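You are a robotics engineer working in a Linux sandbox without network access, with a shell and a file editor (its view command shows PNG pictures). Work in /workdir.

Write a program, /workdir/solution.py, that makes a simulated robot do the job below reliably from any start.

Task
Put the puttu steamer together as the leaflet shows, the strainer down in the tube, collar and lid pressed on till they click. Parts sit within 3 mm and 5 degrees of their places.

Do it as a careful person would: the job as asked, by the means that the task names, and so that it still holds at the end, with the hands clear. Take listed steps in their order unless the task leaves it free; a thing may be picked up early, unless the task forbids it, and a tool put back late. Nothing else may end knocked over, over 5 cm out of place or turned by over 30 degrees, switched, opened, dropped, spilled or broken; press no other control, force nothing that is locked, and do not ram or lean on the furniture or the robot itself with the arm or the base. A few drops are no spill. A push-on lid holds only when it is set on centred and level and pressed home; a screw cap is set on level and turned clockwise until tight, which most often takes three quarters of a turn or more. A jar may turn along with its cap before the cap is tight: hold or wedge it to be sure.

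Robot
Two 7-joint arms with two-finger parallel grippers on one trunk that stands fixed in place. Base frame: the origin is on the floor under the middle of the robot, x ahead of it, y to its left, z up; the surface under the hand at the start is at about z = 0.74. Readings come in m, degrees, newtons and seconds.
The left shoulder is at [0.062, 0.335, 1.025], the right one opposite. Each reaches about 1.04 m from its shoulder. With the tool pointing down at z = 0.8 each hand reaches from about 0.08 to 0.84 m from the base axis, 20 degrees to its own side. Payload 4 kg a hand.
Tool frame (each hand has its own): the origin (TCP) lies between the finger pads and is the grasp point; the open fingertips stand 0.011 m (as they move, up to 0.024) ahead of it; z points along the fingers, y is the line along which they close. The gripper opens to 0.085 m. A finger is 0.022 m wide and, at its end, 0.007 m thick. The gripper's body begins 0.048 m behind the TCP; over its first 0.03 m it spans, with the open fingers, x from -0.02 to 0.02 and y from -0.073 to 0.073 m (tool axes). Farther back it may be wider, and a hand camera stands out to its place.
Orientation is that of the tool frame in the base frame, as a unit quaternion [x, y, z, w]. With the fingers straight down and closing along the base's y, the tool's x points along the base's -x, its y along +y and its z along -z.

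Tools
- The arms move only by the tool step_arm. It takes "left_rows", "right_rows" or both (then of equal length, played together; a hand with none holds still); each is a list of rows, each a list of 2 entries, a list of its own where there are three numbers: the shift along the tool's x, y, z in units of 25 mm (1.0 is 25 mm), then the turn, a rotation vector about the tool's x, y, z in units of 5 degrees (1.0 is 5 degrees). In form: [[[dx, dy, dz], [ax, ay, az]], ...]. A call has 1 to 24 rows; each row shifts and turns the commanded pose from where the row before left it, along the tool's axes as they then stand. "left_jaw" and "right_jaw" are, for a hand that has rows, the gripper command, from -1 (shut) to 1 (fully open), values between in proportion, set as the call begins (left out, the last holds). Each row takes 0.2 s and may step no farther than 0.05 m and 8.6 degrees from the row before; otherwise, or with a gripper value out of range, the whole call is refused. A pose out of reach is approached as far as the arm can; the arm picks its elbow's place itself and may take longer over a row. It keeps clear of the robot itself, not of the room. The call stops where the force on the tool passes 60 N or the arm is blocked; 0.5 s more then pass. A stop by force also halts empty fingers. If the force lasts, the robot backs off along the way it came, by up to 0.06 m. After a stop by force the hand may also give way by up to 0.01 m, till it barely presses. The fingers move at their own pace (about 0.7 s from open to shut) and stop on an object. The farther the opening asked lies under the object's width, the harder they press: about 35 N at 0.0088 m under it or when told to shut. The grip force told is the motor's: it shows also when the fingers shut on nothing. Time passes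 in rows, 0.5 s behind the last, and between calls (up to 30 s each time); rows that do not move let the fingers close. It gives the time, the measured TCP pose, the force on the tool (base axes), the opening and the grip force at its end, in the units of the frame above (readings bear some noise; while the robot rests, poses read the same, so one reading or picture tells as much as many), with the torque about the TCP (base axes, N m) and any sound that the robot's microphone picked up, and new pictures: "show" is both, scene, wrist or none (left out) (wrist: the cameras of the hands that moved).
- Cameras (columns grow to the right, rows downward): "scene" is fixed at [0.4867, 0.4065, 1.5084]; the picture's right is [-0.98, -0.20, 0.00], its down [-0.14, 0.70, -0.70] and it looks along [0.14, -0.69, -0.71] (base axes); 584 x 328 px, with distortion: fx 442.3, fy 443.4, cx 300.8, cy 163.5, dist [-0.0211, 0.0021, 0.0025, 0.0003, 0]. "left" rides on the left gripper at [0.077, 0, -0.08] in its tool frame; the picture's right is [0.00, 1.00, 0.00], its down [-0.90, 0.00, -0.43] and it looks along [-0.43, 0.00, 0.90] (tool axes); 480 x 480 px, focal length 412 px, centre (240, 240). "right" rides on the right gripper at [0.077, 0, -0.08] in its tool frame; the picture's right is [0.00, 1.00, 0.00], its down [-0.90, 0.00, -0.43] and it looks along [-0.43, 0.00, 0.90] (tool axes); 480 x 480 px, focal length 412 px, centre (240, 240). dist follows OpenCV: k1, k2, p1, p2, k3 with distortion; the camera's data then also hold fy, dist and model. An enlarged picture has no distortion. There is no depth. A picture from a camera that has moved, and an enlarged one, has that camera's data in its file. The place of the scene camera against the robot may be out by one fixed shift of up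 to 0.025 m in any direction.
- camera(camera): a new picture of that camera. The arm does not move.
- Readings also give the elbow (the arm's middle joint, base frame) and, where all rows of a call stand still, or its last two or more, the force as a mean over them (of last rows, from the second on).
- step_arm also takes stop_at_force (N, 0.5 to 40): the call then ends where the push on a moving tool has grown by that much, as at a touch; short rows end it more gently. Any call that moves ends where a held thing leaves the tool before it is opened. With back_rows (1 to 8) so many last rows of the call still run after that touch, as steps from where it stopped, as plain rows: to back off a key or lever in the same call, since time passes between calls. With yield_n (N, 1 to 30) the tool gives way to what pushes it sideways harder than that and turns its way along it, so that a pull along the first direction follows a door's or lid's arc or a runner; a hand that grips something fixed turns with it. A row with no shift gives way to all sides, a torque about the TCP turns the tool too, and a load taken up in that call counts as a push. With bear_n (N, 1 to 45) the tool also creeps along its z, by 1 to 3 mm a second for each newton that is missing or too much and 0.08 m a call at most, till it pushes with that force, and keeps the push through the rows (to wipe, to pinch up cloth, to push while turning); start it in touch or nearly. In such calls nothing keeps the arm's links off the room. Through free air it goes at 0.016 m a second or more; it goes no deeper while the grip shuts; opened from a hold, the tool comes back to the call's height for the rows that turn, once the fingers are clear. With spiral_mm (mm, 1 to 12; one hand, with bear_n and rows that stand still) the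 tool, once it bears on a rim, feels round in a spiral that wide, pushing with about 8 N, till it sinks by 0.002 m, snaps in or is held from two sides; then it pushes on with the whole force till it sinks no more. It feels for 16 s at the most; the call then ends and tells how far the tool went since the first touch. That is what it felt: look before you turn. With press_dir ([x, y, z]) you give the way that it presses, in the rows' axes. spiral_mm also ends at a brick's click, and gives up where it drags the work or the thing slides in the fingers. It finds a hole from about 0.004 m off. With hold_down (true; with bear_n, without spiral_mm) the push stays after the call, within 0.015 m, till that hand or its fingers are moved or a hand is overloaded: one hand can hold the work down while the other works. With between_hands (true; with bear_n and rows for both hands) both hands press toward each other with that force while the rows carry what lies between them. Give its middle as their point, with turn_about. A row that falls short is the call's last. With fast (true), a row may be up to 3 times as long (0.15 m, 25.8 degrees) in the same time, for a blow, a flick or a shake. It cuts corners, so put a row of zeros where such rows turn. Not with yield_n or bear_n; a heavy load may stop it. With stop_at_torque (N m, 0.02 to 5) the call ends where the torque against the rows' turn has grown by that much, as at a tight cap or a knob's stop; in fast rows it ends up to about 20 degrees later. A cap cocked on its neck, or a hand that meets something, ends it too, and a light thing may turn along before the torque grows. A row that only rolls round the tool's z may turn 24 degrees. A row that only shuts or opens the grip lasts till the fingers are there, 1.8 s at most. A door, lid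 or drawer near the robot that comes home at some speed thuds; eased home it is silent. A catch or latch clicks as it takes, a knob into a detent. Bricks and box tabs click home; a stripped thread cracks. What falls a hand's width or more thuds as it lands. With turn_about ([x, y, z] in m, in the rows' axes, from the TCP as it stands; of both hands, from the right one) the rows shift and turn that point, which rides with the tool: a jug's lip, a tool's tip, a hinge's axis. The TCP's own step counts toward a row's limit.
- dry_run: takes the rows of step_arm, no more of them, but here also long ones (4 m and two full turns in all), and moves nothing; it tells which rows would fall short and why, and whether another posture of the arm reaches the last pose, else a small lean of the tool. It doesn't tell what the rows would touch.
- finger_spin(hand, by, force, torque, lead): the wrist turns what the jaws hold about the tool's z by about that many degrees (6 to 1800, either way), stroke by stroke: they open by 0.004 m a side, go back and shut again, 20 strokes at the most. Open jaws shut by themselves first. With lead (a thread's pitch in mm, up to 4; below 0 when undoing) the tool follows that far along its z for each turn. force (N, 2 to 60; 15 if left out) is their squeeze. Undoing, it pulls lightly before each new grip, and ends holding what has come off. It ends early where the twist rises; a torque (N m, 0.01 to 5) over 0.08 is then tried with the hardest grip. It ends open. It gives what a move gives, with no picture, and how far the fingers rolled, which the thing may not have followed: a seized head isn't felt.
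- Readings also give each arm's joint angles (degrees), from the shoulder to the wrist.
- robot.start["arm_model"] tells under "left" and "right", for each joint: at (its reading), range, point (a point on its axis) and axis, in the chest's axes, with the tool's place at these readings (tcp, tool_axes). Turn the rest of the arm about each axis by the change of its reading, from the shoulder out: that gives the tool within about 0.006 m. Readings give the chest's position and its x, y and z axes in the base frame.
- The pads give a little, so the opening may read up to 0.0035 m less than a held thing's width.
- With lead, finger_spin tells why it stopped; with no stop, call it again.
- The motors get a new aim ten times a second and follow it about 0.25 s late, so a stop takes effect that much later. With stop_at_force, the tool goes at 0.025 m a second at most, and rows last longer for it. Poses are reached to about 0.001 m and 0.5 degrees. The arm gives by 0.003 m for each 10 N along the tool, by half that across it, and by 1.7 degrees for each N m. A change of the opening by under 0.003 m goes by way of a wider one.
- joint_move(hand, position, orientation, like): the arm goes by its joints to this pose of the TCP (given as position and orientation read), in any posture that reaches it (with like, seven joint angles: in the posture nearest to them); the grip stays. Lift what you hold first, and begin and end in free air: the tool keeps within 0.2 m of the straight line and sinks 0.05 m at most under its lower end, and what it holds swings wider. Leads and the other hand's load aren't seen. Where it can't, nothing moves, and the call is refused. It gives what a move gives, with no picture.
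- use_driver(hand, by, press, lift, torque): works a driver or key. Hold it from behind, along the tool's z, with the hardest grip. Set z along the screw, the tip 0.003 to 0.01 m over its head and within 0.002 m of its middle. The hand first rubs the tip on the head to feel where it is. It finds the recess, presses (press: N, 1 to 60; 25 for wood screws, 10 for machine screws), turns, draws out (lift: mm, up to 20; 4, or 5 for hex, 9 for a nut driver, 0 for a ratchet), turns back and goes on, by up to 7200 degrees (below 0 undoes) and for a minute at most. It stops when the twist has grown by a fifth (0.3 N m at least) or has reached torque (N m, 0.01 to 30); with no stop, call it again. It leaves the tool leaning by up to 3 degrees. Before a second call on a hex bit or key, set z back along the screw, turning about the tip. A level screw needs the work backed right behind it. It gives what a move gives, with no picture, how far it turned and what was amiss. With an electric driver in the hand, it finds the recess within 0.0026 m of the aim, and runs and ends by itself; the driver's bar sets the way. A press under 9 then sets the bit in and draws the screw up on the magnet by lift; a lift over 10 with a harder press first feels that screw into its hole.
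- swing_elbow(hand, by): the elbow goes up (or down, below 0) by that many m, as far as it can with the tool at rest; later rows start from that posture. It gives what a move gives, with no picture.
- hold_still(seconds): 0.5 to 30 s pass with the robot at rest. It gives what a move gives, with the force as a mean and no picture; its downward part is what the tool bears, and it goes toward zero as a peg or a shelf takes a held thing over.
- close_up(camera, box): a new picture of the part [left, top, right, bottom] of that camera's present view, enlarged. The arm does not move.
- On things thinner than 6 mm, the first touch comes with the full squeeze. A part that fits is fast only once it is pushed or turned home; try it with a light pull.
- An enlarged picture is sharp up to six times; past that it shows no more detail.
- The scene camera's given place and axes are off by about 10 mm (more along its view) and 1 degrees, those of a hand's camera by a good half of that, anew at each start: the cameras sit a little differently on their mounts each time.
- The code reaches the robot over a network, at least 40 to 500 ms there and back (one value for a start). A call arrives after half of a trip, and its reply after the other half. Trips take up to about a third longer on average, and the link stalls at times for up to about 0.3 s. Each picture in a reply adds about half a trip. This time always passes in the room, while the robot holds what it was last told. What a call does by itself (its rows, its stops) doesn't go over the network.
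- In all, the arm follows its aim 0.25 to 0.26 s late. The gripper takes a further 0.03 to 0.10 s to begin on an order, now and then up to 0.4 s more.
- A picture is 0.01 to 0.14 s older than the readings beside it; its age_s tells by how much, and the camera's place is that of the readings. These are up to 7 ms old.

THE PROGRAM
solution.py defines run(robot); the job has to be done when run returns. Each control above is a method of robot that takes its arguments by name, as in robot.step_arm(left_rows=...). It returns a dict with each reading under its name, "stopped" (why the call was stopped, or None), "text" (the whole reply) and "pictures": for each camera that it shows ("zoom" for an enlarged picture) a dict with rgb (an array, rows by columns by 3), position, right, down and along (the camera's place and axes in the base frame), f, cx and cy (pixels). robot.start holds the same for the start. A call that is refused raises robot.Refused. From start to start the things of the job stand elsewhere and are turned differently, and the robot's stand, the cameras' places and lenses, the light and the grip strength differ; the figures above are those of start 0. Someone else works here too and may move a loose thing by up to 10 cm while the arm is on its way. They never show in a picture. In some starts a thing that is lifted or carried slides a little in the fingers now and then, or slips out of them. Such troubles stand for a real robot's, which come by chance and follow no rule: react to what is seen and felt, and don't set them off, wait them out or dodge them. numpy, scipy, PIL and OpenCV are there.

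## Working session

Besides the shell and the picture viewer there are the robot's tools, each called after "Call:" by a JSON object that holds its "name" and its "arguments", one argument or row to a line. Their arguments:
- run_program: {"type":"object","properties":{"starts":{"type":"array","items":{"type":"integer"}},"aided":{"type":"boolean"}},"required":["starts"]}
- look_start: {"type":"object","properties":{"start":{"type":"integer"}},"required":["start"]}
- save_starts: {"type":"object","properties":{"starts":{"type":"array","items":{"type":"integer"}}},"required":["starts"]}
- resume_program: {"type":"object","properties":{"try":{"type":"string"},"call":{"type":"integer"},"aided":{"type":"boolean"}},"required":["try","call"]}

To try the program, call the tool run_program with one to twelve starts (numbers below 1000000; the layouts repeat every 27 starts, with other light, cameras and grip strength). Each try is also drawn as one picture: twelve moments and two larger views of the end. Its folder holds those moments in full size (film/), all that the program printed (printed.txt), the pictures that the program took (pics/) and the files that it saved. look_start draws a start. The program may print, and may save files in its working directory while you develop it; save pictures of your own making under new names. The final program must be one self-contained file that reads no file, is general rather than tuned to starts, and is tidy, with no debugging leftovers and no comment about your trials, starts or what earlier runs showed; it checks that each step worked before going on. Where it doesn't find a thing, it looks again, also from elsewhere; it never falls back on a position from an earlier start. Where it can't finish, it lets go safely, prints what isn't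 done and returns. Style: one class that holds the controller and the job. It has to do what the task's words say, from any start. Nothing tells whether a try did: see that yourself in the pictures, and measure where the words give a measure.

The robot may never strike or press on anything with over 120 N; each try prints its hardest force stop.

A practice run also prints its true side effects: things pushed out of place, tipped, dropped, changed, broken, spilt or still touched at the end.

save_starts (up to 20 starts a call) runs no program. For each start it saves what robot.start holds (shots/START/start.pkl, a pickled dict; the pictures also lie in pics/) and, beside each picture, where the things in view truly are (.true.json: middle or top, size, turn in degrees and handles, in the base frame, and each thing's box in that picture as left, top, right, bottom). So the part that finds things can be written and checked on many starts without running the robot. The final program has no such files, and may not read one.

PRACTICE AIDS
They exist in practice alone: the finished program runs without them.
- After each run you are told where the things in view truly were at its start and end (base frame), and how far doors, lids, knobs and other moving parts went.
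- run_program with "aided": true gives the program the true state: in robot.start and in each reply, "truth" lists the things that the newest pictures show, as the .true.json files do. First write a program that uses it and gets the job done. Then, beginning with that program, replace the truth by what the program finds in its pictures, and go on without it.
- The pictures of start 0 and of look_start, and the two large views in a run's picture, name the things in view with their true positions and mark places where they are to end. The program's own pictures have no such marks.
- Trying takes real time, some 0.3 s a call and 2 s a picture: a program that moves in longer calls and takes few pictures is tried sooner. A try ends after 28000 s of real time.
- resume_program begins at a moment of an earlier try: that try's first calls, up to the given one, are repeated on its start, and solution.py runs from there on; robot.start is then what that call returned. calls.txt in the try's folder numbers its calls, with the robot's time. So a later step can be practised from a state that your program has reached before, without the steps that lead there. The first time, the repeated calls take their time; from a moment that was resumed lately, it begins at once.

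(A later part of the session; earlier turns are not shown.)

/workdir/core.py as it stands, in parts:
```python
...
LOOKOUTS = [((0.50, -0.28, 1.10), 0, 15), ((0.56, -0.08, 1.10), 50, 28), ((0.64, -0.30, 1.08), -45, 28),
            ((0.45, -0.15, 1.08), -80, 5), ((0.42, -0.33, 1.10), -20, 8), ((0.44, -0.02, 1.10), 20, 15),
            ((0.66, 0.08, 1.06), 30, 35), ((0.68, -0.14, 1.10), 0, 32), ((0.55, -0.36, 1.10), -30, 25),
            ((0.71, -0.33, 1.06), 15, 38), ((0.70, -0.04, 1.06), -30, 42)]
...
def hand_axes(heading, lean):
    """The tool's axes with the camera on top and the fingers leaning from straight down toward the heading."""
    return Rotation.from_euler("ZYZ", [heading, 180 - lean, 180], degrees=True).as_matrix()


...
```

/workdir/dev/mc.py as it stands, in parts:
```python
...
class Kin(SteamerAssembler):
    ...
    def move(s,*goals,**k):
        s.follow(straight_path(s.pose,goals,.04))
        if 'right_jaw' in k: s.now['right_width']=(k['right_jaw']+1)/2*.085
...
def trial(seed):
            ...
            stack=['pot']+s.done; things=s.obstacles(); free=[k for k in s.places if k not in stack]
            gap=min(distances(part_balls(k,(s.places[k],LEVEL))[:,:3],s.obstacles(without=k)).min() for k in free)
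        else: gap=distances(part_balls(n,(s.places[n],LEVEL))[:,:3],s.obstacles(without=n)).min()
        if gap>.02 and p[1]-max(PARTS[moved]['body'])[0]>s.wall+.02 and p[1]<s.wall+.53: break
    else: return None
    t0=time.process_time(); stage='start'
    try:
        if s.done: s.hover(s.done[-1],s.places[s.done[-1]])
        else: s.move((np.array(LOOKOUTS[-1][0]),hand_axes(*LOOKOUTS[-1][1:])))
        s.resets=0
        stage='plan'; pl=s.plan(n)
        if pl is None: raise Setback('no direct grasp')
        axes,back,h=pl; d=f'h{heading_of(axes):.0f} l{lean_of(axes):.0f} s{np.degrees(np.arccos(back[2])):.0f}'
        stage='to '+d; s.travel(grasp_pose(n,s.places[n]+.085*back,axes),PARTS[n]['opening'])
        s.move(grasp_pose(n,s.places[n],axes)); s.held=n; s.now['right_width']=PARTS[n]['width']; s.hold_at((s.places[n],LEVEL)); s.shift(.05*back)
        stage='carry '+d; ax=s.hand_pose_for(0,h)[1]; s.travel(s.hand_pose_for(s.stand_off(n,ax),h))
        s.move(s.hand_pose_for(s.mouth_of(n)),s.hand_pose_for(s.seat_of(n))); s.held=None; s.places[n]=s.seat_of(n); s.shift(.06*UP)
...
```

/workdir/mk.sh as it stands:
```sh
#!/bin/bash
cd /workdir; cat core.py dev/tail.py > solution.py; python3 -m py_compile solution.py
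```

```bash
cd /workdir/dev && python3 - <<'EOF'
s=open('mc.py').read()
s=s.replace("else: s.move((np.array(LOOKOUTS[-1][0]),hand_axes(*LOOKOUTS[-1][1:])))","else: s.move(*[(np.array(p),hand_axes(h,l)) for p,h,l in LOOKOUTS[:4+seed%8]])")
open('mc.py','w').write(s)
EOF
(OMP_NUM_THREADS=1 timeout 570 python3 mc.py 0 300 2 > /tmp/a.txt 2>&1 &) ; OMP_NUM_THREADS=1 timeout 570 python3 mc.py 1 300 2 > /tmp/b.txt 2>&1; sleep 20; cat /tmp/a.txt /tmp/b.txt; cd .. && ./mk.sh
```

```text
170 lid pot FAIL plan: no direct grasp [ 0.68 -0.38] pot [ 0.68 -0.38] gap 0.033 wall -0.59 0s
{'ok': 149, 'resets': 0, 'FAIL': 1} time mean 0.6 max 4.1
197 lid lid FAIL plan: no direct grasp [ 0.77 -0.39] pot [ 0.62 -0.3 ] gap 0.035 wall -0.59 1s
243 lid pot FAIL plan: no direct grasp [ 0.67 -0.26] pot [ 0.67 -0.26] gap 0.029 wall -0.49 0s
{'ok': 148, 'resets': 0, 'FAIL': 2} time mean 0.6 max 2.9
```

Call:
{"name": "run_program", "arguments": {
  "starts": [171,172,173,174,175,176,177,178,179,180,181,182],
  "aided": false
}}

```text
start 171: the program ran to its end; ended at 194 s after 88 calls; force stops 0; side effects: none; picture: runs/048_start171/film.png
truly, at the start (base frame, m): round-bellied steamer pot middle [0.639, -0.202, 0.795], turned -89.0 degrees; steamer tube middle [0.611, -0.043, 0.817], turned -154.0 degrees; long-stemmed strainer middle [0.466, -0.096, 0.801], turned 38.0 degrees; red rubber collar middle [0.343, -0.263, 0.752], turned 78.0 degrees; black-knobbed steamer lid middle [0.573, -0.375, 0.759], turned -152.0 degrees; brass ball stem middle [0.574, 0.068, 0.779], turned 90.0 degrees; flat brass ring middle [0.554, 0.158, 0.747], turned -90.0 degrees; tall vase stem middle [0.594, 0.248, 0.785], turned 90.0 degrees; cotton wick middle [0.699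, 0.076, 0.761], turned -129.0 degrees; cotton wick middle [0.699, 0.124, 0.761], turned -176.0 degrees; cotton wick middle [0.699, 0.172, 0.761], turned 137.0 degrees; cotton wick middle [0.749, 0.076, 0.761], turned 59.0 degrees; cotton wick middle [0.749, 0.124, 0.761], turned 12.0 degrees; steel wick tray middle [0.724, 0.148, 0.744], turned -90.0 degrees; cotton wick middle [0.699, 0.22, 0.761], turned 90.0 degrees; cotton wick middle [0.749, 0.172, 0.761], turned -35.0 degrees
truly, at the end (base frame, m): round-bellied steamer pot middle [0.638, -0.202, 0.795], turned -87.0 degrees; steamer tube middle [0.598, -0.184, 0.922], turned -139.0 degrees; long-stemmed strainer middle [0.598, -0.183, 0.927], turned 54.0 degrees; red rubber collar middle [0.598, -0.185, 0.85], turned -147.0 degrees; black-knobbed steamer lid middle [0.598, -0.184, 1.005], turned -121.0 degrees; tall vase stem middle [0.594, 0.248, 0.785], turned 90.0 degrees; brass lamp foot middle [0.654, 0.373, 0.778], turned 90.0 degrees; flat brass ring middle [0.554, 0.158, 0.747], turned -90.0 degrees; cotton wick middle [0.699, 0.22, 0.761], turned 90.0 degrees; cotton wick middle [0.699, 0.172, 0.761], turned 137.0 degrees; brass ball stem middle [0.574, 0.068, 0.779], turned 90.0 degrees; cotton wick middle [0.749, 0.22, 0.761], turned -82.0 degrees

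start 172: the program ran to its end; ended at 231 s after 90 calls; force stops 0; side effects: none; picture: runs/048_start172/film.png
truly, at the start (base frame, m): round-bellied steamer pot middle [0.625, -0.196, 0.795], turned -92.0 degrees; steamer tube middle [0.66, -0.036, 0.817], turned 129.0 degrees; long-stemmed strainer middle [0.336, -0.125, 0.801], turned -20.0 degrees; red rubber collar middle [0.517, -0.393, 0.752], turned 132.0 degrees; black-knobbed steamer lid middle [0.432, -0.258, 0.759], turned 20.0 degrees; brass ball stem middle [0.574, 0.068, 0.779], turned 90.0 degrees; cotton wick middle [0.699, 0.076, 0.761], turned -129.0 degrees; flat brass ring middle [0.554, 0.158, 0.747], turned -90.0 degrees; cotton wick middle [0.699, 0.124, 0.761], turned -176.0 degrees; cotton wick middle [0.749, 0.076, 0.761], turned 59.0 degrees; cotton wick middle [0.699, 0.172, 0.761], turned 137.0 degrees; tall vase stem middle [0.594, 0.248, 0.785], turned 90.0 degrees; cotton wick middle [0.749, 0.124, 0.761], turned 12.0 degrees; steel wick tray middle [0.724, 0.148, 0.744], turned -90.0 degrees
truly, at the end (base frame, m): round-bellied steamer pot middle [0.624, -0.196, 0.795], turned -92.0 degrees; steamer tube middle [0.585, -0.176, 0.922], turned 146.0 degrees; red rubber collar middle [0.586, -0.176, 0.85], turned 179.0 degrees; black-knobbed steamer lid middle [0.585, -0.176, 1.005], turned 38.0 degrees; pointed brass finial middle [0.529, 0.343, 0.772], turned 90.0 degrees; tall vase stem middle [0.594, 0.248, 0.785], turned 90.0 degrees; brass bell collar middle [0.544, 0.503, 0.75], turned -90.0 degrees; brass lamp foot middle [0.654, 0.373, 0.778], turned 90.0 degrees; flat brass ring middle [0.554, 0.158, 0.747], turned -90.0 degrees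; cotton wick middle [0.699, 0.22, 0.761], turned 90.0 degrees; cotton wick middle [0.699, 0.172, 0.761], turned 137.0 degrees; brass ball stem middle [0.574, 0.068, 0.779], turned 90.0 degrees; cotton wick middle [0.749, 0.22, 0.761], turned -82.0 degrees; five-cup oil dish middle [0.703, 0.568, 0.754], turned -90.0 degrees

start 173: the program ran to its end; ended at 193 s after 83 calls; force stops 0; side effects: none; picture: runs/048_start173/film.png
truly, at the start (base frame, m): round-bellied steamer pot middle [0.598, -0.194, 0.795], turned -86.0 degrees; steamer tube middle [0.407, -0.004, 0.817], turned 144.0 degrees; long-stemmed strainer middle [0.584, -0.025, 0.801], turned -85.0 degrees; red rubber collar middle [0.4, -0.37, 0.752], turned 12.0 degrees; black-knobbed steamer lid middle [0.623, -0.377, 0.759], turned 100.0 degrees; brass ball stem middle [0.574, 0.068, 0.779], turned 90.0 degrees; flat brass ring middle [0.554, 0.158, 0.747], turned -90.0 degrees; tall vase stem middle [0.594, 0.248, 0.785], turned 90.0 degrees; cotton wick middle [0.699, 0.076, 0.761], turned -129.0 degrees; cotton wick middle [0.699, 0.124, 0.761], turned -176.0 degrees; cotton wick middle [0.699, 0.172, 0.761], turned 137.0 degrees; pointed brass finial middle [0.529, 0.343, 0.772], turned 90.0 degrees
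truly, at the end (base frame, m): round-bellied steamer pot middle [0.598, -0.194, 0.795], turned -86.0 degrees; steamer tube middle [0.557, -0.177, 0.922], turned 161.0 degrees; long-stemmed strainer middle [0.557, -0.177, 0.927], turned -68.0 degrees; red rubber collar middle [0.557, -0.178, 0.85], turned 119.0 degrees; black-knobbed steamer lid middle [0.557, -0.177, 1.005], turned 133.0 degrees; pointed brass finial middle [0.529, 0.343, 0.772], turned 90.0 degrees; tall vase stem middle [0.594, 0.248, 0.785], turned 90.0 degrees; brass bell collar middle [0.544, 0.503, 0.75], turned -90.0 degrees; brass lamp foot middle [0.654, 0.373, 0.778], turned 90.0 degrees; flat brass ring middle [0.554, 0.158, 0.747], turned -90.0 degrees; cotton wick middle [0.699, 0.22, 0.761], turned 90.0 degrees; cotton wick middle [0.699, 0.172, 0.761], turned 137.0 degrees; brass ball stem middle [0.574, 0.068, 0.779], turned 90.0 degrees; cotton wick middle [0.749, 0.22, 0.761], turned -82.0 degrees

start 174: the program ran to its end; ended at 208 s after 88 calls; force stops 0; side effects: none; picture: runs/048_start174/film.png
truly, at the start (base frame, m): round-bellied steamer pot middle [0.624, -0.2, 0.795], turned -86.0 degrees; steamer tube middle [0.691, -0.055, 0.817], turned 89.0 degrees; long-stemmed strainer middle [0.561, -0.026, 0.801], turned -54.0 degrees; red rubber collar middle [0.369, -0.268, 0.752], turned -126.0 degrees; black-knobbed steamer lid middle [0.4, -0.125, 0.759], turned 139.0 degrees; brass ball stem middle [0.574, 0.068, 0.779], turned 90.0 degrees; flat brass ring middle [0.554, 0.158, 0.747], turned -90.0 degrees; tall vase stem middle [0.594, 0.248, 0.785], turned 90.0 degrees; cotton wick middle [0.699, 0.076, 0.761], turned -129.0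 degrees; cotton wick middle [0.699, 0.124, 0.761], turned -176.0 degrees
truly, at the end (base frame, m): round-bellied steamer pot middle [0.623, -0.2, 0.795], turned -86.0 degrees; steamer tube middle [0.583, -0.185, 0.922], turned 106.0 degrees; long-stemmed strainer middle [0.583, -0.184, 0.927], turned -38.0 degrees; red rubber collar middle [0.583, -0.184, 0.85], turned -20.0 degrees; black-knobbed steamer lid middle [0.583, -0.185, 1.005], turned 154.0 degrees; tall vase stem middle [0.594, 0.248, 0.785], turned 90.0 degrees; flat brass ring middle [0.554, 0.158, 0.747], turned -90.0 degrees; cotton wick middle [0.699, 0.22, 0.761], turned 90.0 degrees; cotton wick middle [0.699, 0.172, 0.761], turned 137.0 degrees; brass ball stem middle [0.574, 0.068, 0.779], turned 90.0 degrees; cotton wick middle [0.749, 0.22, 0.761], turned -82.0 degrees

start 175: the program ran to its end; ended at 230 s after 83 calls; force stops 0; side effects: none; picture: runs/048_start175/film.png
truly, at the start (base frame, m): round-bellied steamer pot middle [0.592, -0.164, 0.795], turned -180.0 degrees; steamer tube middle [0.407, -0.08, 0.817], turned -86.0 degrees; long-stemmed strainer middle [0.529, 0.004, 0.801], turned 1.0 degrees; red rubber collar middle [0.406, -0.307, 0.752], turned 47.0 degrees; black-knobbed steamer lid middle [0.621, -0.348, 0.759], turned 84.0 degrees; brass ball stem middle [0.574, 0.068, 0.779], turned 90.0 degrees; flat brass ring middle [0.554, 0.158, 0.747], turned -90.0 degrees; cotton wick middle [0.699, 0.076, 0.761], turned -129.0 degrees; cotton wick middle [0.699, 0.124, 0.761], turned -176.0 degrees; tall vase stem middle [0.594, 0.248, 0.785], turned 90.0 degrees; cotton wick middle [0.699, 0.172, 0.761], turned 137.0 degrees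; cotton wick middle [0.749, 0.076, 0.761], turned 59.0 degrees; cotton wick middle [0.749, 0.124, 0.761], turned 12.0 degrees; steel wick tray middle [0.724, 0.148, 0.744], turned -90.0 degrees; cotton wick middle [0.699, 0.22, 0.761], turned 90.0 degrees; cotton wick middle [0.749, 0.172, 0.761], turned -35.0 degrees
truly, at the end (base frame, m): round-bellied steamer pot middle [0.592, -0.164, 0.795], turned -180.0 degrees; steamer tube middle [0.61, -0.124, 0.922], turned -66.0 degrees; long-stemmed strainer middle [0.61, -0.124, 0.927], turned 21.0 degrees; red rubber collar middle [0.61, -0.124, 0.85], turned 128.0 degrees; black-knobbed steamer lid middle [0.61, -0.124, 1.005], turned 105.0 degrees; pointed brass finial middle [0.529, 0.343, 0.772], turned 90.0 degrees; tall vase stem middle [0.594, 0.248, 0.785], turned 90.0 degrees; brass lamp foot middle [0.654, 0.373, 0.778], turned 90.0 degrees; flat brass ring middle [0.554, 0.158, 0.747], turned -90.0 degrees; cotton wick middle [0.699, 0.22, 0.761], turned 90.0 degrees; cotton wick middle [0.699, 0.172, 0.761], turned 137.0 degrees; brass ball stem middle [0.574, 0.068, 0.779], turned 90.0 degrees; cotton wick middle [0.749, 0.22, 0.761], turned -82.0 degrees

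start 176: the program ran to its end; ended at 219 s after 88 calls; force stops 0; side effects: none; picture: runs/048_start176/film.png
truly, at the start (base frame, m): round-bellied steamer pot middle [0.719, -0.187, 0.795], turned -94.0 degrees; steamer tube middle [0.729, -0.016, 0.817], turned -37.0 degrees; long-stemmed strainer middle [0.585, -0.007, 0.801], turned -41.0 degrees; red rubber collar middle [0.462, -0.187, 0.752], turned -52.0 degrees; black-knobbed steamer lid middle [0.607, -0.416, 0.759], turned -90.0 degrees; brass ball stem middle [0.674, 0.068, 0.779], turned 90.0 degrees; flat brass ring middle [0.654, 0.158, 0.747], turned -90.0 degrees
truly, at the end (base frame, m): round-bellied steamer pot middle [0.719, -0.187, 0.795], turned -94.0 degrees; steamer tube middle [0.682, -0.165, 0.922], turned -36.0 degrees; long-stemmed strainer middle [0.681, -0.165, 0.927], turned -26.0 degrees; red rubber collar middle [0.681, -0.166, 0.85], turned -38.0 degrees; black-knobbed steamer lid middle [0.682, -0.165, 1.005], turned -45.0 degrees; pointed brass finial middle [0.629, 0.343, 0.772], turned 90.0 degrees; tall vase stem middle [0.694, 0.248, 0.785], turned 90.0 degrees; brass lamp foot middle [0.754, 0.373, 0.778], turned 90.0 degrees; flat brass ring middle [0.654, 0.158, 0.747], turned -90.0 degrees

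start 177: the program ran to its end; ended at 1220 s after 456 calls; force stops 0; side effects: none; picture: runs/048_start177/film.png
truly, at the start (base frame, m): round-bellied steamer pot middle [0.602, -0.181, 0.795], turned -90.0 degrees; steamer tube middle [0.631, -0.024, 0.817], turned 166.0 degrees; long-stemmed strainer middle [0.398, -0.036, 0.801], turned -149.0 degrees; red rubber collar middle [0.669, -0.359, 0.752], turned -61.0 degrees; black-knobbed steamer lid middle [0.44, -0.396, 0.759], turned 63.0 degrees; brass ball stem middle [0.574, 0.068, 0.779], turned 90.0 degrees; flat brass ring middle [0.554, 0.158, 0.747], turned -90.0 degrees; tall vase stem middle [0.594, 0.248, 0.785], turned 90.0 degrees; cotton wick middle [0.699, 0.076, 0.761], turned -129.0 degrees
truly, at the end (base frame, m): round-bellied steamer pot middle [0.598, -0.179, 0.795], turned -87.0 degrees; steamer tube middle [0.558, -0.162, 0.922], turned -175.0 degrees; long-stemmed strainer middle [0.559, -0.163, 0.927], turned -130.0 degrees; red rubber collar middle [0.558, -0.162, 0.85], turned -120.0 degrees; black-knobbed steamer lid middle [0.558, -0.162, 1.005], turned 112.0 degrees; pointed brass finial middle [0.529, 0.343, 0.772], turned 90.0 degrees; tall vase stem middle [0.594, 0.248, 0.785], turned 90.0 degrees; brass lamp foot middle [0.654, 0.373, 0.778], turned 90.0 degrees; flat brass ring middle [0.554, 0.158, 0.747], turned -90.0 degrees; cotton wick middle [0.699, 0.22, 0.761], turned 90.0 degrees; cotton wick middle [0.699, 0.172, 0.761], turned 137.0 degrees; brass ball stem middle [0.574, 0.068, 0.779], turned 90.0 degrees; cotton wick middle [0.749, 0.22, 0.761], turned -82.0 degrees
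the collar could not be taken
the collar could not be gripped

start 178: the program ran to its end; ended at 482 s after 213 calls; force stops 0; side effects: none; picture: runs/048_start178/film.png
truly, at the start (base frame, m): round-bellied steamer pot middle [0.608, -0.241, 0.795], turned -90.0 degrees; steamer tube middle [0.569, -0.092, 0.817], turned 40.0 degrees; long-stemmed strainer middle [0.483, 0.0, 0.801], turned 120.0 degrees; red rubber collar middle [0.391, -0.245, 0.752], turned 70.0 degrees; black-knobbed steamer lid middle [0.489, -0.446, 0.759], turned -41.0 degrees; brass ball stem middle [0.574, 0.018, 0.779], turned 90.0 degrees; flat brass ring middle [0.554, 0.108, 0.747], turned -90.0 degrees; cotton wick middle [0.699, 0.026, 0.761], turned -129.0 degrees; cotton wick middle [0.699, 0.074, 0.761], turned -176.0 degrees; cotton wick middle [0.749, 0.026, 0.761], turned 59.0 degrees; tall vase stem middle [0.594, 0.198, 0.785], turned 90.0 degrees; cotton wick middle [0.699, 0.122, 0.761], turned 137.0 degrees; cotton wick middle [0.749, 0.074, 0.761], turned 12.0 degrees; steel wick tray middle [0.724, 0.098, 0.744], turned -90.0 degrees; cotton wick middle [0.699, 0.17, 0.761], turned 90.0 degrees; cotton wick middle [0.749, 0.122, 0.761], turned -35.0 degrees
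truly, at the end (base frame, m): round-bellied steamer pot middle [0.608, -0.24, 0.795], turned -90.0 degrees; steamer tube middle [0.569, -0.221, 0.922], turned 53.0 degrees; long-stemmed strainer middle [0.569, -0.221, 0.927], turned 130.0 degrees; red rubber collar middle [0.569, -0.222, 0.85], turned 139.0 degrees; black-knobbed steamer lid middle [0.569, -0.221, 1.005], turned -136.0 degrees; tall vase stem middle [0.594, 0.198, 0.785], turned 90.0 degrees; flat brass ring middle [0.554, 0.108, 0.747], turned -90.0 degrees; cotton wick middle [0.699, 0.17, 0.761], turned 90.0 degrees
the lid slipped out of the fingers
the lid slipped out of the fingers
the lid slipped out of the fingers

start 179: the program ran to its end; ended at 215 s after 91 calls; force stops 0; side effects: none; picture: runs/048_start179/film.png
truly, at the start (base frame, m): round-bellied steamer pot middle [0.608, -0.191, 0.795], turned -90.0 degrees; steamer tube middle [0.618, -0.035, 0.817], turned 29.0 degrees; long-stemmed strainer middle [0.395, -0.098, 0.801], turned 7.0 degrees; red rubber collar middle [0.491, -0.347, 0.752], turned 95.0 degrees; black-knobbed steamer lid middle [0.613, -0.359, 0.759], turned 178.0 degrees; brass ball stem middle [0.574, 0.068, 0.779], turned 90.0 degrees; flat brass ring middle [0.554, 0.158, 0.747], turned -90.0 degrees; cotton wick middle [0.699, 0.076, 0.761], turned -129.0 degrees; cotton wick middle [0.699, 0.124, 0.761], turned -176.0 degrees; tall vase stem middle [0.594, 0.248, 0.785], turned 90.0 degrees; cotton wick middle [0.749, 0.076, 0.761], turned 59.0 degrees; cotton wick middle [0.699, 0.172, 0.761], turned 137.0 degrees; cotton wick middle [0.749, 0.124, 0.761], turned 12.0 degrees; steel wick tray middle [0.724, 0.148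, 0.744], turned -90.0 degrees; cotton wick middle [0.699, 0.22, 0.761], turned 90.0 degrees; cotton wick middle [0.749, 0.172, 0.761], turned -35.0 degrees
truly, at the end (base frame, m): round-bellied steamer pot middle [0.608, -0.191, 0.795], turned -90.0 degrees; steamer tube middle [0.569, -0.172, 0.922], turned 46.0 degrees; red rubber collar middle [0.569, -0.172, 0.85], turned 121.0 degrees; black-knobbed steamer lid middle [0.569, -0.172, 1.005], turned -169.0 degrees; tall vase stem middle [0.594, 0.248, 0.785], turned 90.0 degrees; flat brass ring middle [0.554, 0.158, 0.747], turned -90.0 degrees; cotton wick middle [0.699, 0.22, 0.761], turned 90.0 degrees; cotton wick middle [0.699, 0.172, 0.761], turned 137.0 degrees; brass ball stem middle [0.574, 0.068, 0.779], turned 90.0 degrees; cotton wick middle [0.749, 0.22, 0.761], turned -82.0 degrees

start 180: the program ran to its end; ended at 214 s after 89 calls; force stops 0; side effects: none; picture: runs/048_start180/film.png
truly, at the start (base frame, m): round-bellied steamer pot middle [0.469, -0.129, 0.795], turned 83.0 degrees; steamer tube middle [0.706, -0.161, 0.817], turned -122.0 degrees; long-stemmed strainer middle [0.497, -0.412, 0.801], turned -111.0 degrees; red rubber collar middle [0.482, -0.298, 0.752], turned 89.0 degrees; black-knobbed steamer lid middle [0.687, -0.267, 0.759], turned -15.0 degrees; brass ball stem middle [0.574, 0.068, 0.779], turned 90.0 degrees; flat brass ring middle [0.554, 0.158, 0.747], turned -90.0 degrees; cotton wick middle [0.699, 0.076, 0.761], turned -129.0 degrees; cotton wick middle [0.699, 0.124, 0.761], turned -176.0 degrees; cotton wick middle [0.749, 0.076, 0.761], turned 59.0 degrees; tall vase stem middle [0.594, 0.248, 0.785], turned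 90.0 degrees; cotton wick middle [0.699, 0.172, 0.761], turned 137.0 degrees; cotton wick middle [0.749, 0.124, 0.761], turned 12.0 degrees; steel wick tray middle [0.724, 0.148, 0.744], turned -90.0 degrees; cotton wick middle [0.699, 0.22, 0.761], turned 90.0 degrees; cotton wick middle [0.749, 0.172, 0.761], turned -35.0 degrees
truly, at the end (base frame, m): round-bellied steamer pot middle [0.469, -0.129, 0.795], turned 83.0 degrees; steamer tube middle [0.506, -0.153, 0.922], turned -101.0 degrees; red rubber collar middle [0.505, -0.153, 0.85], turned 80.0 degrees; black-knobbed steamer lid middle [0.506, -0.153, 1.005], turned 7.0 degrees; pointed brass finial middle [0.529, 0.343, 0.772], turned 90.0 degrees; tall vase stem middle [0.594, 0.248, 0.785], turned 90.0 degrees; brass bell collar middle [0.544, 0.503, 0.75], turned -90.0 degrees; brass lamp foot middle [0.654, 0.373, 0.778], turned 90.0 degrees; flat brass ring middle [0.554, 0.158, 0.747], turned -90.0 degrees; cotton wick middle [0.699, 0.22, 0.761], turned 90.0 degrees; cotton wick middle [0.699, 0.172, 0.761], turned 137.0 degrees; brass ball stem middle [0.574, 0.068, 0.779], turned 90.0 degrees; cotton wick middle [0.749, 0.22, 0.761], turned -82.0 degrees

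start 181: the program ran to its end; ended at 206 s after 85 calls; force stops 0; side effects: none; picture: runs/048_start181/film.png
truly, at the start (base frame, m): round-bellied steamer pot middle [0.636, -0.264, 0.795], turned -95.0 degrees; steamer tube middle [0.655, -0.095, 0.817], turned 49.0 degrees; long-stemmed strainer middle [0.508, -0.115, 0.801], turned 1.0 degrees; red rubber collar middle [0.426, -0.427, 0.752], turned 68.0 degrees; black-knobbed steamer lid middle [0.558, -0.432, 0.759], turned -168.0 degrees; brass ball stem middle [0.574, 0.018, 0.779], turned 90.0 degrees; flat brass ring middle [0.554, 0.108, 0.747], turned -90.0 degrees; cotton wick middle [0.699, 0.026, 0.761], turned -129.0 degrees; cotton wick middle [0.699, 0.074, 0.761], turned -176.0 degrees; cotton wick middle [0.749, 0.026, 0.761], turned 59.0 degrees; tall vase stem middle [0.594, 0.198, 0.785], turned 90.0 degrees; cotton wick middle [0.699, 0.122, 0.761], turned 137.0 degrees; cotton wick middle [0.749, 0.074, 0.761], turned 12.0 degrees; steel wick tray middle [0.724, 0.098, 0.744], turned -90.0 degrees; cotton wick middle [0.749, 0.122, 0.761], turned -35.0 degrees; cotton wick middle [0.699, 0.17, 0.761], turned 90.0 degrees
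truly, at the end (base frame, m): round-bellied steamer pot middle [0.636, -0.264, 0.795], turned -96.0 degrees; steamer tube middle [0.598, -0.241, 0.922], turned 58.0 degrees; long-stemmed strainer middle [0.597, -0.24, 0.927], turned 11.0 degrees; red rubber collar middle [0.598, -0.241, 0.85], turned 93.0 degrees; black-knobbed steamer lid middle [0.598, -0.241, 1.005], turned -144.0 degrees; pointed brass finial middle [0.529, 0.293, 0.772], turned 90.0 degrees; brass bell collar middle [0.544, 0.453, 0.75], turned -90.0 degrees; tall vase stem middle [0.594, 0.198, 0.785], turned 90.0 degrees; brass lamp foot middle [0.654, 0.323, 0.778], turned 90.0 degrees; three-cup oil dish middle [0.557, 0.608, 0.754], turned -90.0 degrees; flat brass ring middle [0.554, 0.108, 0.747], turned -90.0 degrees; five-cup oil dish middle [0.703, 0.518, 0.754], turned -90.0 degrees; cotton wick middle [0.699, 0.17, 0.761], turned 90.0 degrees

start 182: the program ran to its end; ended at 230 s after 84 calls; force stops 0; side effects: none; picture: runs/048_start182/film.png
truly, at the start (base frame, m): round-bellied steamer pot middle [0.713, -0.19, 0.795], turned -88.0 degrees; steamer tube middle [0.671, -0.007, 0.817], turned -2.0 degrees; long-stemmed strainer middle [0.513, -0.196, 0.801], turned -52.0 degrees; red rubber collar middle [0.586, -0.375, 0.752], turned -140.0 degrees; black-knobbed steamer lid middle [0.703, -0.407, 0.759], turned -122.0 degrees; brass ball stem middle [0.674, 0.068, 0.779], turned 90.0 degrees; flat brass ring middle [0.654, 0.158, 0.747], turned -90.0 degrees
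truly, at the end (base frame, m): round-bellied steamer pot middle [0.713, -0.19, 0.795], turned -88.0 degrees; steamer tube middle [0.673, -0.173, 0.922], turned 12.0 degrees; long-stemmed strainer middle [0.673, -0.174, 0.927], turned -38.0 degrees; red rubber collar middle [0.673, -0.173, 0.85], turned -111.0 degrees; black-knobbed steamer lid middle [0.673, -0.173, 1.005], turned -78.0 degrees; flat brass ring middle [0.654, 0.158, 0.747], turned -90.0 degrees
```

```bash
cd /workdir && cp core.py dev/core_v048.py; grep -c leant runs/048_start*/dev.txt | tr '\n' ' '; echo; python3 dev/sum.py 048 | cut -c1-900; for s in 172 179 180; do grep "inspect strainer" runs/048_start$s/dev.txt | cut -c1-200; done; sed -n 18,110p runs/048_start177/dev.txt | cut -c1-200
```

```text
runs/048_start171/dev.txt:0 runs/048_start172/dev.txt:0 runs/048_start173/dev.txt:0 runs/048_start174/dev.txt:0 runs/048_start175/dev.txt:0 runs/048_start176/dev.txt:0 runs/048_start177/dev.txt:0 runs/048_start178/dev.txt:0 runs/048_start179/dev.txt:0 runs/048_start180/dev.txt:0 runs/048_start181/dev.txt:0 runs/048_start182/dev.txt:0 
171 BAD |COL-120/10 34:snap in0.2 |TUB0/10 in-0.1 |STR0/10 in0.5 |LID-15/10 79:snap in-0.2 press4
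172 BAD |COL-30/10 32:snap in-0.1 |TUB0/10 in-0.1 |STR0/10 61:pop 62:snap in0.3 |LID0/10 75:pop in12.6 76:snap 80:pop 81:snap, snap in-0.4 press4
173 BAD |COL-90/10 30:snap in0.3 |TUB0/10 in-0.1 |STR0/10 59:pop 60:snap in-1.1 |LID-15/10 74:snap, pop in-1.3 75:snap press4
174 BAD |COL-90/10 35:snap in0.2 |TUB0/10 in0.0 |STR0/10 in-1.0 |LID0/10 78:pop 79:snap, snap in-0.5 press4
175 BAD |COL-60/10 30:snap in0.3 |TUB0/10 in-0.3 |STR0/10 in-0.7 |LID0/10 74:snap in0.1 press4
176 BAD |COL0/10 35:snap in0.6 |TUB15/10 in-0.3 |STR0/15 in-0.2 |LID-30/20 78:pop 79:snap in-3.2 80:snap press4
     inspect strainer d=[-0.1  0.2 -0. ] tilt 0.0 foot [ 586.8 -175.8  865.3] tilt 0.0 clicks 0 m [ 5 79] sh [100 100] 
     inspect strainer d=[ 0.4 -0.8 -0. ] tilt 0.0 foot [ 570.1 -172.3  865.7] tilt 0.0 clicks 0 m [ 2 76] sh [100 100] 
     inspect strainer d=[ 0.7 -0.9 -0. ] tilt 0.0 foot [ 506.9 -153.9  865.9] tilt 0.0 clicks 0 m [ 7 80] sh [100 100] 
     route [ 561  -79 1102] [ 600 -190 1102] [ 640 -300 1102] [ 640 -300 1080] 
[10] t=29.0  rows=8 jaw=1.0 p=[ 605.8 -206.5 1100.8] F=[ 0.2  0.2 -0.2] w=85.4 
[11] t=31.4  rows=8 jaw=1.0 p=[ 638.2 -300.3 1078.3] F=[ 0.5 -0.3 -0.2] w=85.4 
     travel q=[ 48.  34.  59.  75. -10.  65. -42.] elbow y -0.1612 
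     route [ 639 -301 1080] [ 544 -225 1080] [ 450 -150 1080] [ 450 -150 1080] 
     route [ 639 -301 1080] [ 544 -225 1080] [ 450 -150 1080] [ 450 -150 1080] 
[12] t=34.1  rows=8 jaw=1.0 p=[ 475.5 -169.5 1081.6] F=[-0.9 -0.3 -0.3] w=85.4 
[13] t=35.7  rows=4 jaw=1.0 p=[ 451.1 -151.9 1081.4] F=[ 0.3 -0.1  0.3] w=85.4 
     travel q=[ 70.  26.  67.  81. -19.  88. -84.] elbow y -0.1545 
     route [ 451 -152 1100] [ 436 -241 1100] [ 420 -330 1100] [ 420 -330 1100] 
     route [ 451 -152 1100] [ 436 -241 1100] [ 420 -330 1100] [ 420 -330 1100] 
[14] t=42.1  rows=8 jaw=1.0 p=[ 421.6 -304.6 1102.4] F=[1.  1.2 0.5] w=85.4 
[15] t=43.7  rows=4 jaw=1.0 p=[ 419.8 -326.7 1101.8] F=[ 0.4 -0.3 -1.5] w=85.4 
     travel q=[ 67.  -1.  64.  98.   4.  76. -24.] elbow y -0.3366 
     route [ 420 -327 1100] [ 430 -174 1100] [ 440  -20 1100] [ 440  -20 1100] 
     route [ 420 -327 1100] [ 430 -174 1100] [ 440  -20 1100] [ 440  -20 1100] 
[16] t=51.5  rows=8 jaw=1.0 p=[ 435.4  -57.3 1101. ] F=[-0.1  0.2  0.8] w=85.4 
[17] t=53.1  rows=4 jaw=1.0 p=[ 437.6  -19.2 1100.4] F=[0.1 0.6 0.7] w=85.4 
     travel q=[ 76.  17.  46.  83.  -9.  71. -11.] elbow y -0.2082 
     route [ 438  -19 1099] [ 549   30 1099] [ 660   80 1099] [ 660   80 1060] 
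     route [ 438  -19 1099] [ 549   30 1099] [ 660   80 1099] [ 660   80 1060] 
[18] t=61.6  rows=8 jaw=1.0 p=[ 632.7   69.6 1096.3] F=[ 0.2 -0.2 -0.4] w=85.4 
[19] t=63.2  rows=4 jaw=1.0 p=[ 661.5   82.6 1058.1] F=[0.5 0.3 0.1] w=85.4 
     travel q=[ 54.  38.  36.  66. -29.  48.  12.] elbow y -0.1239 
     survey mount [-0.8  3.7 -9.6] [-0.02, -0.23, -0.36] counter 0.7399 wall -0.488 handle -35
        pot foot [ 562.2 -162.6  739.9] tilt 0.0
        collar foot [ 668.7 -358.7  739.9] tilt 0.0
        tube foot [631.  -24.3 739.9] tilt 0.0
        strainer foot [398.4 -36.4 739.9] tilt 0.0
        lid foot [ 439.3 -397.   739.9] tilt 0.0 (22.5s)
     plan collar heading 0 lean 10 slant 0 set 18 
     route [ 662   82 1057] [ 665 -138 1057] [ 668 -359 1057] [ 668 -359  852] 
[20] t=73.6  rows=8 jaw=1.0 p=[ 662.7 -175.2 1059.5] F=[ 0.1  0.6 -0.2] w=85.4 
[21] t=76.1  rows=8 jaw=1.0 p=[ 665.7 -357.9  958.3] F=[ 0.2 -0.6 -0.6] w=85.4 
[22] t=77.9  rows=5 jaw=1.0 p=[ 667.5 -358.9  860. ] F=[ 0.3 -0.7 -0.1] w=85.4 
     travel q=[ 17.  47.  38.  80. -36.  55.  29.] elbow y -0.2417 
     locate collar off 0.3 foot [ 669.  -358.6  739.8] tilt 0.0 
[23] t=79.7  rows=4 p=[ 665.9 -359.9  790.9] F=[ 1.6 -1.  -0.2] w=85.4 
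     locate collar None 
     plan collar heading 0 lean 10 slant 0 set 18 
     route [ 666 -360  852] [ 667 -359  852] [ 668 -359  852] [ 668 -359  852] 
[24] t=82.7  rows=7 jaw=1.0 p=[ 668.9 -358.7  851.8] F=[-0.8 -0.3 -1. ] w=85.4 
     travel q=[ 17.  48.  38.  80. -36.  53.  29.] elbow y -0.2431 
     locate collar off 95.4 foot [ 692.8 -266.2  739.9] tilt 0.0 
     plan collar heading NONE lean NONE 
     plan_lift None (1.6s)
     plan_drag collar tip [ 680.  -290.   771.7] heading 60 lean 15 pull [-0.9 -0.4  0. ] (1.0s)
     route [ 669 -359  851] [ 634 -344  851] [ 598 -328  851] [ 598 -328  795] 
[25] t=90.0  rows=8 jaw=-1.0 p=[ 607.  -331.9  850.3] F=[ 0.1  0.1 -0.7] w=0.4 
[26] t=92.5  rows=5 jaw=-1.0 p=[ 598.4 -326.5  796.4] F=[ 0.7  0.3 -0.3] w=0.4 
     travel q=[  1.  44.  14.  94. -36.  43.  96.] elbow y -0.335 
[27] t=97.3  rows=19 saf=3 p=[ 676.1 -296.4  795.3] F=[-0.9 -0.7 -0.4] w=0.4 
[28] t=99.0  rows=8 saf=2 p=[ 676.4 -296.6  789.7] F=[1.  0.5 2. ] w=0.4 STOP touch 4 
[29] t=104.3  rows=22 bear_n=3 press_dir=[-0.26, -0.0, 0.97] p=[ 598.3 -330.3  765.8] F=[-0.6  1.8  2.1] w=0.4 
[30] t=106.9  rows=9 p=[ 598.  -330.3  836.6] F=[0.2 1.4 0.1] w=0.4 
     route [ 598 -331 1100] [ 549 -290 1100] [ 500 -250 1100] [ 500 -250 1100] 
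[31] t=109.4  rows=8 p=[ 583.6 -320.3 1100.5] F=[ 0.4 -0.2 -0.4] w=0.4 
[32] t=111.8  rows=8 p=[ 498.9 -249.  1100.2] F=[-0.1  0.4  0. ] w=0.4 
[33] t=112.9 joint_move position=[0.5, -0.25, 1.1] p=[ 500.6 -249.9 1100. ] F=[ 0.1 -0.1 -0.5] w=0.4 
     route [ 501 -250 1100] [ 500 -265 1100] [ 500 -280 1100] [ 500 -280 1100] 
     route [ 501 -250 1100] [ 500 -265 1100] [ 500 -280 1100] [ 500 -280 1100] 
[34] t=114.9  rows=6 jaw=1.0 p=[ 498.9 -277.4 1102.3] F=[ 0.3 -0.3  0.3] w=85.3 
     travel q=[42.  7. 40. 92. -4. 68. -2.] elbow y -0.2931 
     route [ 499 -277 1101] [ 529 -179 1101] [ 560  -80 1101] [ 560  -80 1100] 
     route [ 499 -277 1101] [ 529 -179 1101] [ 560  -80 1101] [ 560  -80 1100] 
[35] t=117.5  rows=8 jaw=1.0 p=[ 552.6 -107.1 1102. ] F=[0.1 0.4 0.5] w=85.3 
[36] t=119.1  rows=4 jaw=1.0 p=[ 561.6  -82.3 1100.5] F=[ 0.2 -0.5  0.2] w=85.3 
     travel q=[ 37.  17.  26.  84. -28.  60.  46.] elbow y -0.2569 
     route [ 562  -82 1099] [ 601 -191 1099] [ 640 -300 1099] [ 640 -300 1080] 
     route [ 562  -82 1099] [ 601 -191 1099] [ 640 -300 1099] [ 640 -300 1080] 
[37] t=121.7  rows=8 jaw=1.0 p=[ 605.5 -209.7 1101.5] F=[-0.1  0.   0. ] w=85.3 
[38] t=124.1  rows=8 jaw=1.0 p=[ 638.  -299.3 1082.8] F=[-0.2  0.1 -0.2] w=85.3 
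     travel q=[ 48.  33.  59.  74. -10.  65. -42.] elbow y -0.1591 
     route [ 639 -300 1081] [ 544 -225 1081] [ 450 -150 1081] [ 450 -150 1080] 
     route [ 639 -300 1081] [ 544 -225 1081] [ 450 -150 1081] [ 450 -150 1080] 
[39] t=126.7  rows=8 jaw=1.0 p=[ 474.3 -173.4 1082.3] F=[ 0.8 -0.5  0.8] w=85.3 
[40] t=128.3  rows=4 jaw=1.0 p=[ 450.5 -153.2 1081.6] F=[0.3 0.3 0.6] w=85.3 
     travel q=[ 70.  26.  67.  81. -19.  88. -84.] elbow y -0.1569 
     route [ 451 -154 1100] [ 435 -242 1100] [ 420 -330 1100] [ 420 -330 1100] 
     route [ 451 -154 1100] [ 435 -242 1100] [ 420 -330 1100] [ 420 -330 1100] 
[41] t=131.1  rows=8 jaw=1.0 p=[ 422.  -306.2 1100.2] F=[ 0.   0.1 -0.2] w=85.3 
[42] t=132.8  rows=4 jaw=1.0 p=[ 419.  -327.5 1099.4] F=[-0.4 -1.   0.4] w=85.3 
     travel q=[ 66.  -1.  63.  98.   4.  75. -24.] elbow y -0.3371 
     route [ 419 -328 1100] [ 430 -174 1100] [ 440  -20 1100] [ 440  -20 1100] 
     route [ 419 -328 1100] [ 430 -174 1100] [ 440  -20 1100] [ 440  -20 1100] 
[43] t=136.1  rows=8 jaw=1.0 p=[ 438.6  -58.5 1099.8] F=[ 0.8  0.9 -0.8] w=85.3 
[44] t=138.4  rows=4 jaw=1.0 p=[ 441.7  -18.4 1102.3] F=[ 0.2  0.5 -0.1] w=85.3 
     travel q=[ 76.  17.  46.  82.  -9.  71. -11.] elbow y -0.2094 
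     route [ 442  -19 1101] [ 551   31 1101] [ 660   80 1101] [ 660   80 1060] 
     route [ 442  -19 1101] [ 551   31 1101] [ 660   80 1101] [ 660   80 1060] 
[45] t=141.0  rows=8 jaw=1.0 p=[ 658.3   78.3 1079.7] F=[-0.5  0.   0.6] w=85.3 
[46] t=142.4  rows=3 jaw=1.0 p=[ 658.4   78.9 1058.4] F=[ 0.8 -0.1 -0.4] w=85.3 
     travel q=[ 54.  37.  37.  67. -28.  48.  12.] elbow y -0.1226 Traceback (most recent call last):
  File "/workdir/dev/sum.py", line 23, in <module>
    if w[:1]==['plan_lift']: ev.append(f"lift{w[w.index('heading')+1]}/{w[w.index('lean')+1]}")
                                                ~~~~~~~^^^^^^^^^^^
ValueError: 'heading' is not in list
```

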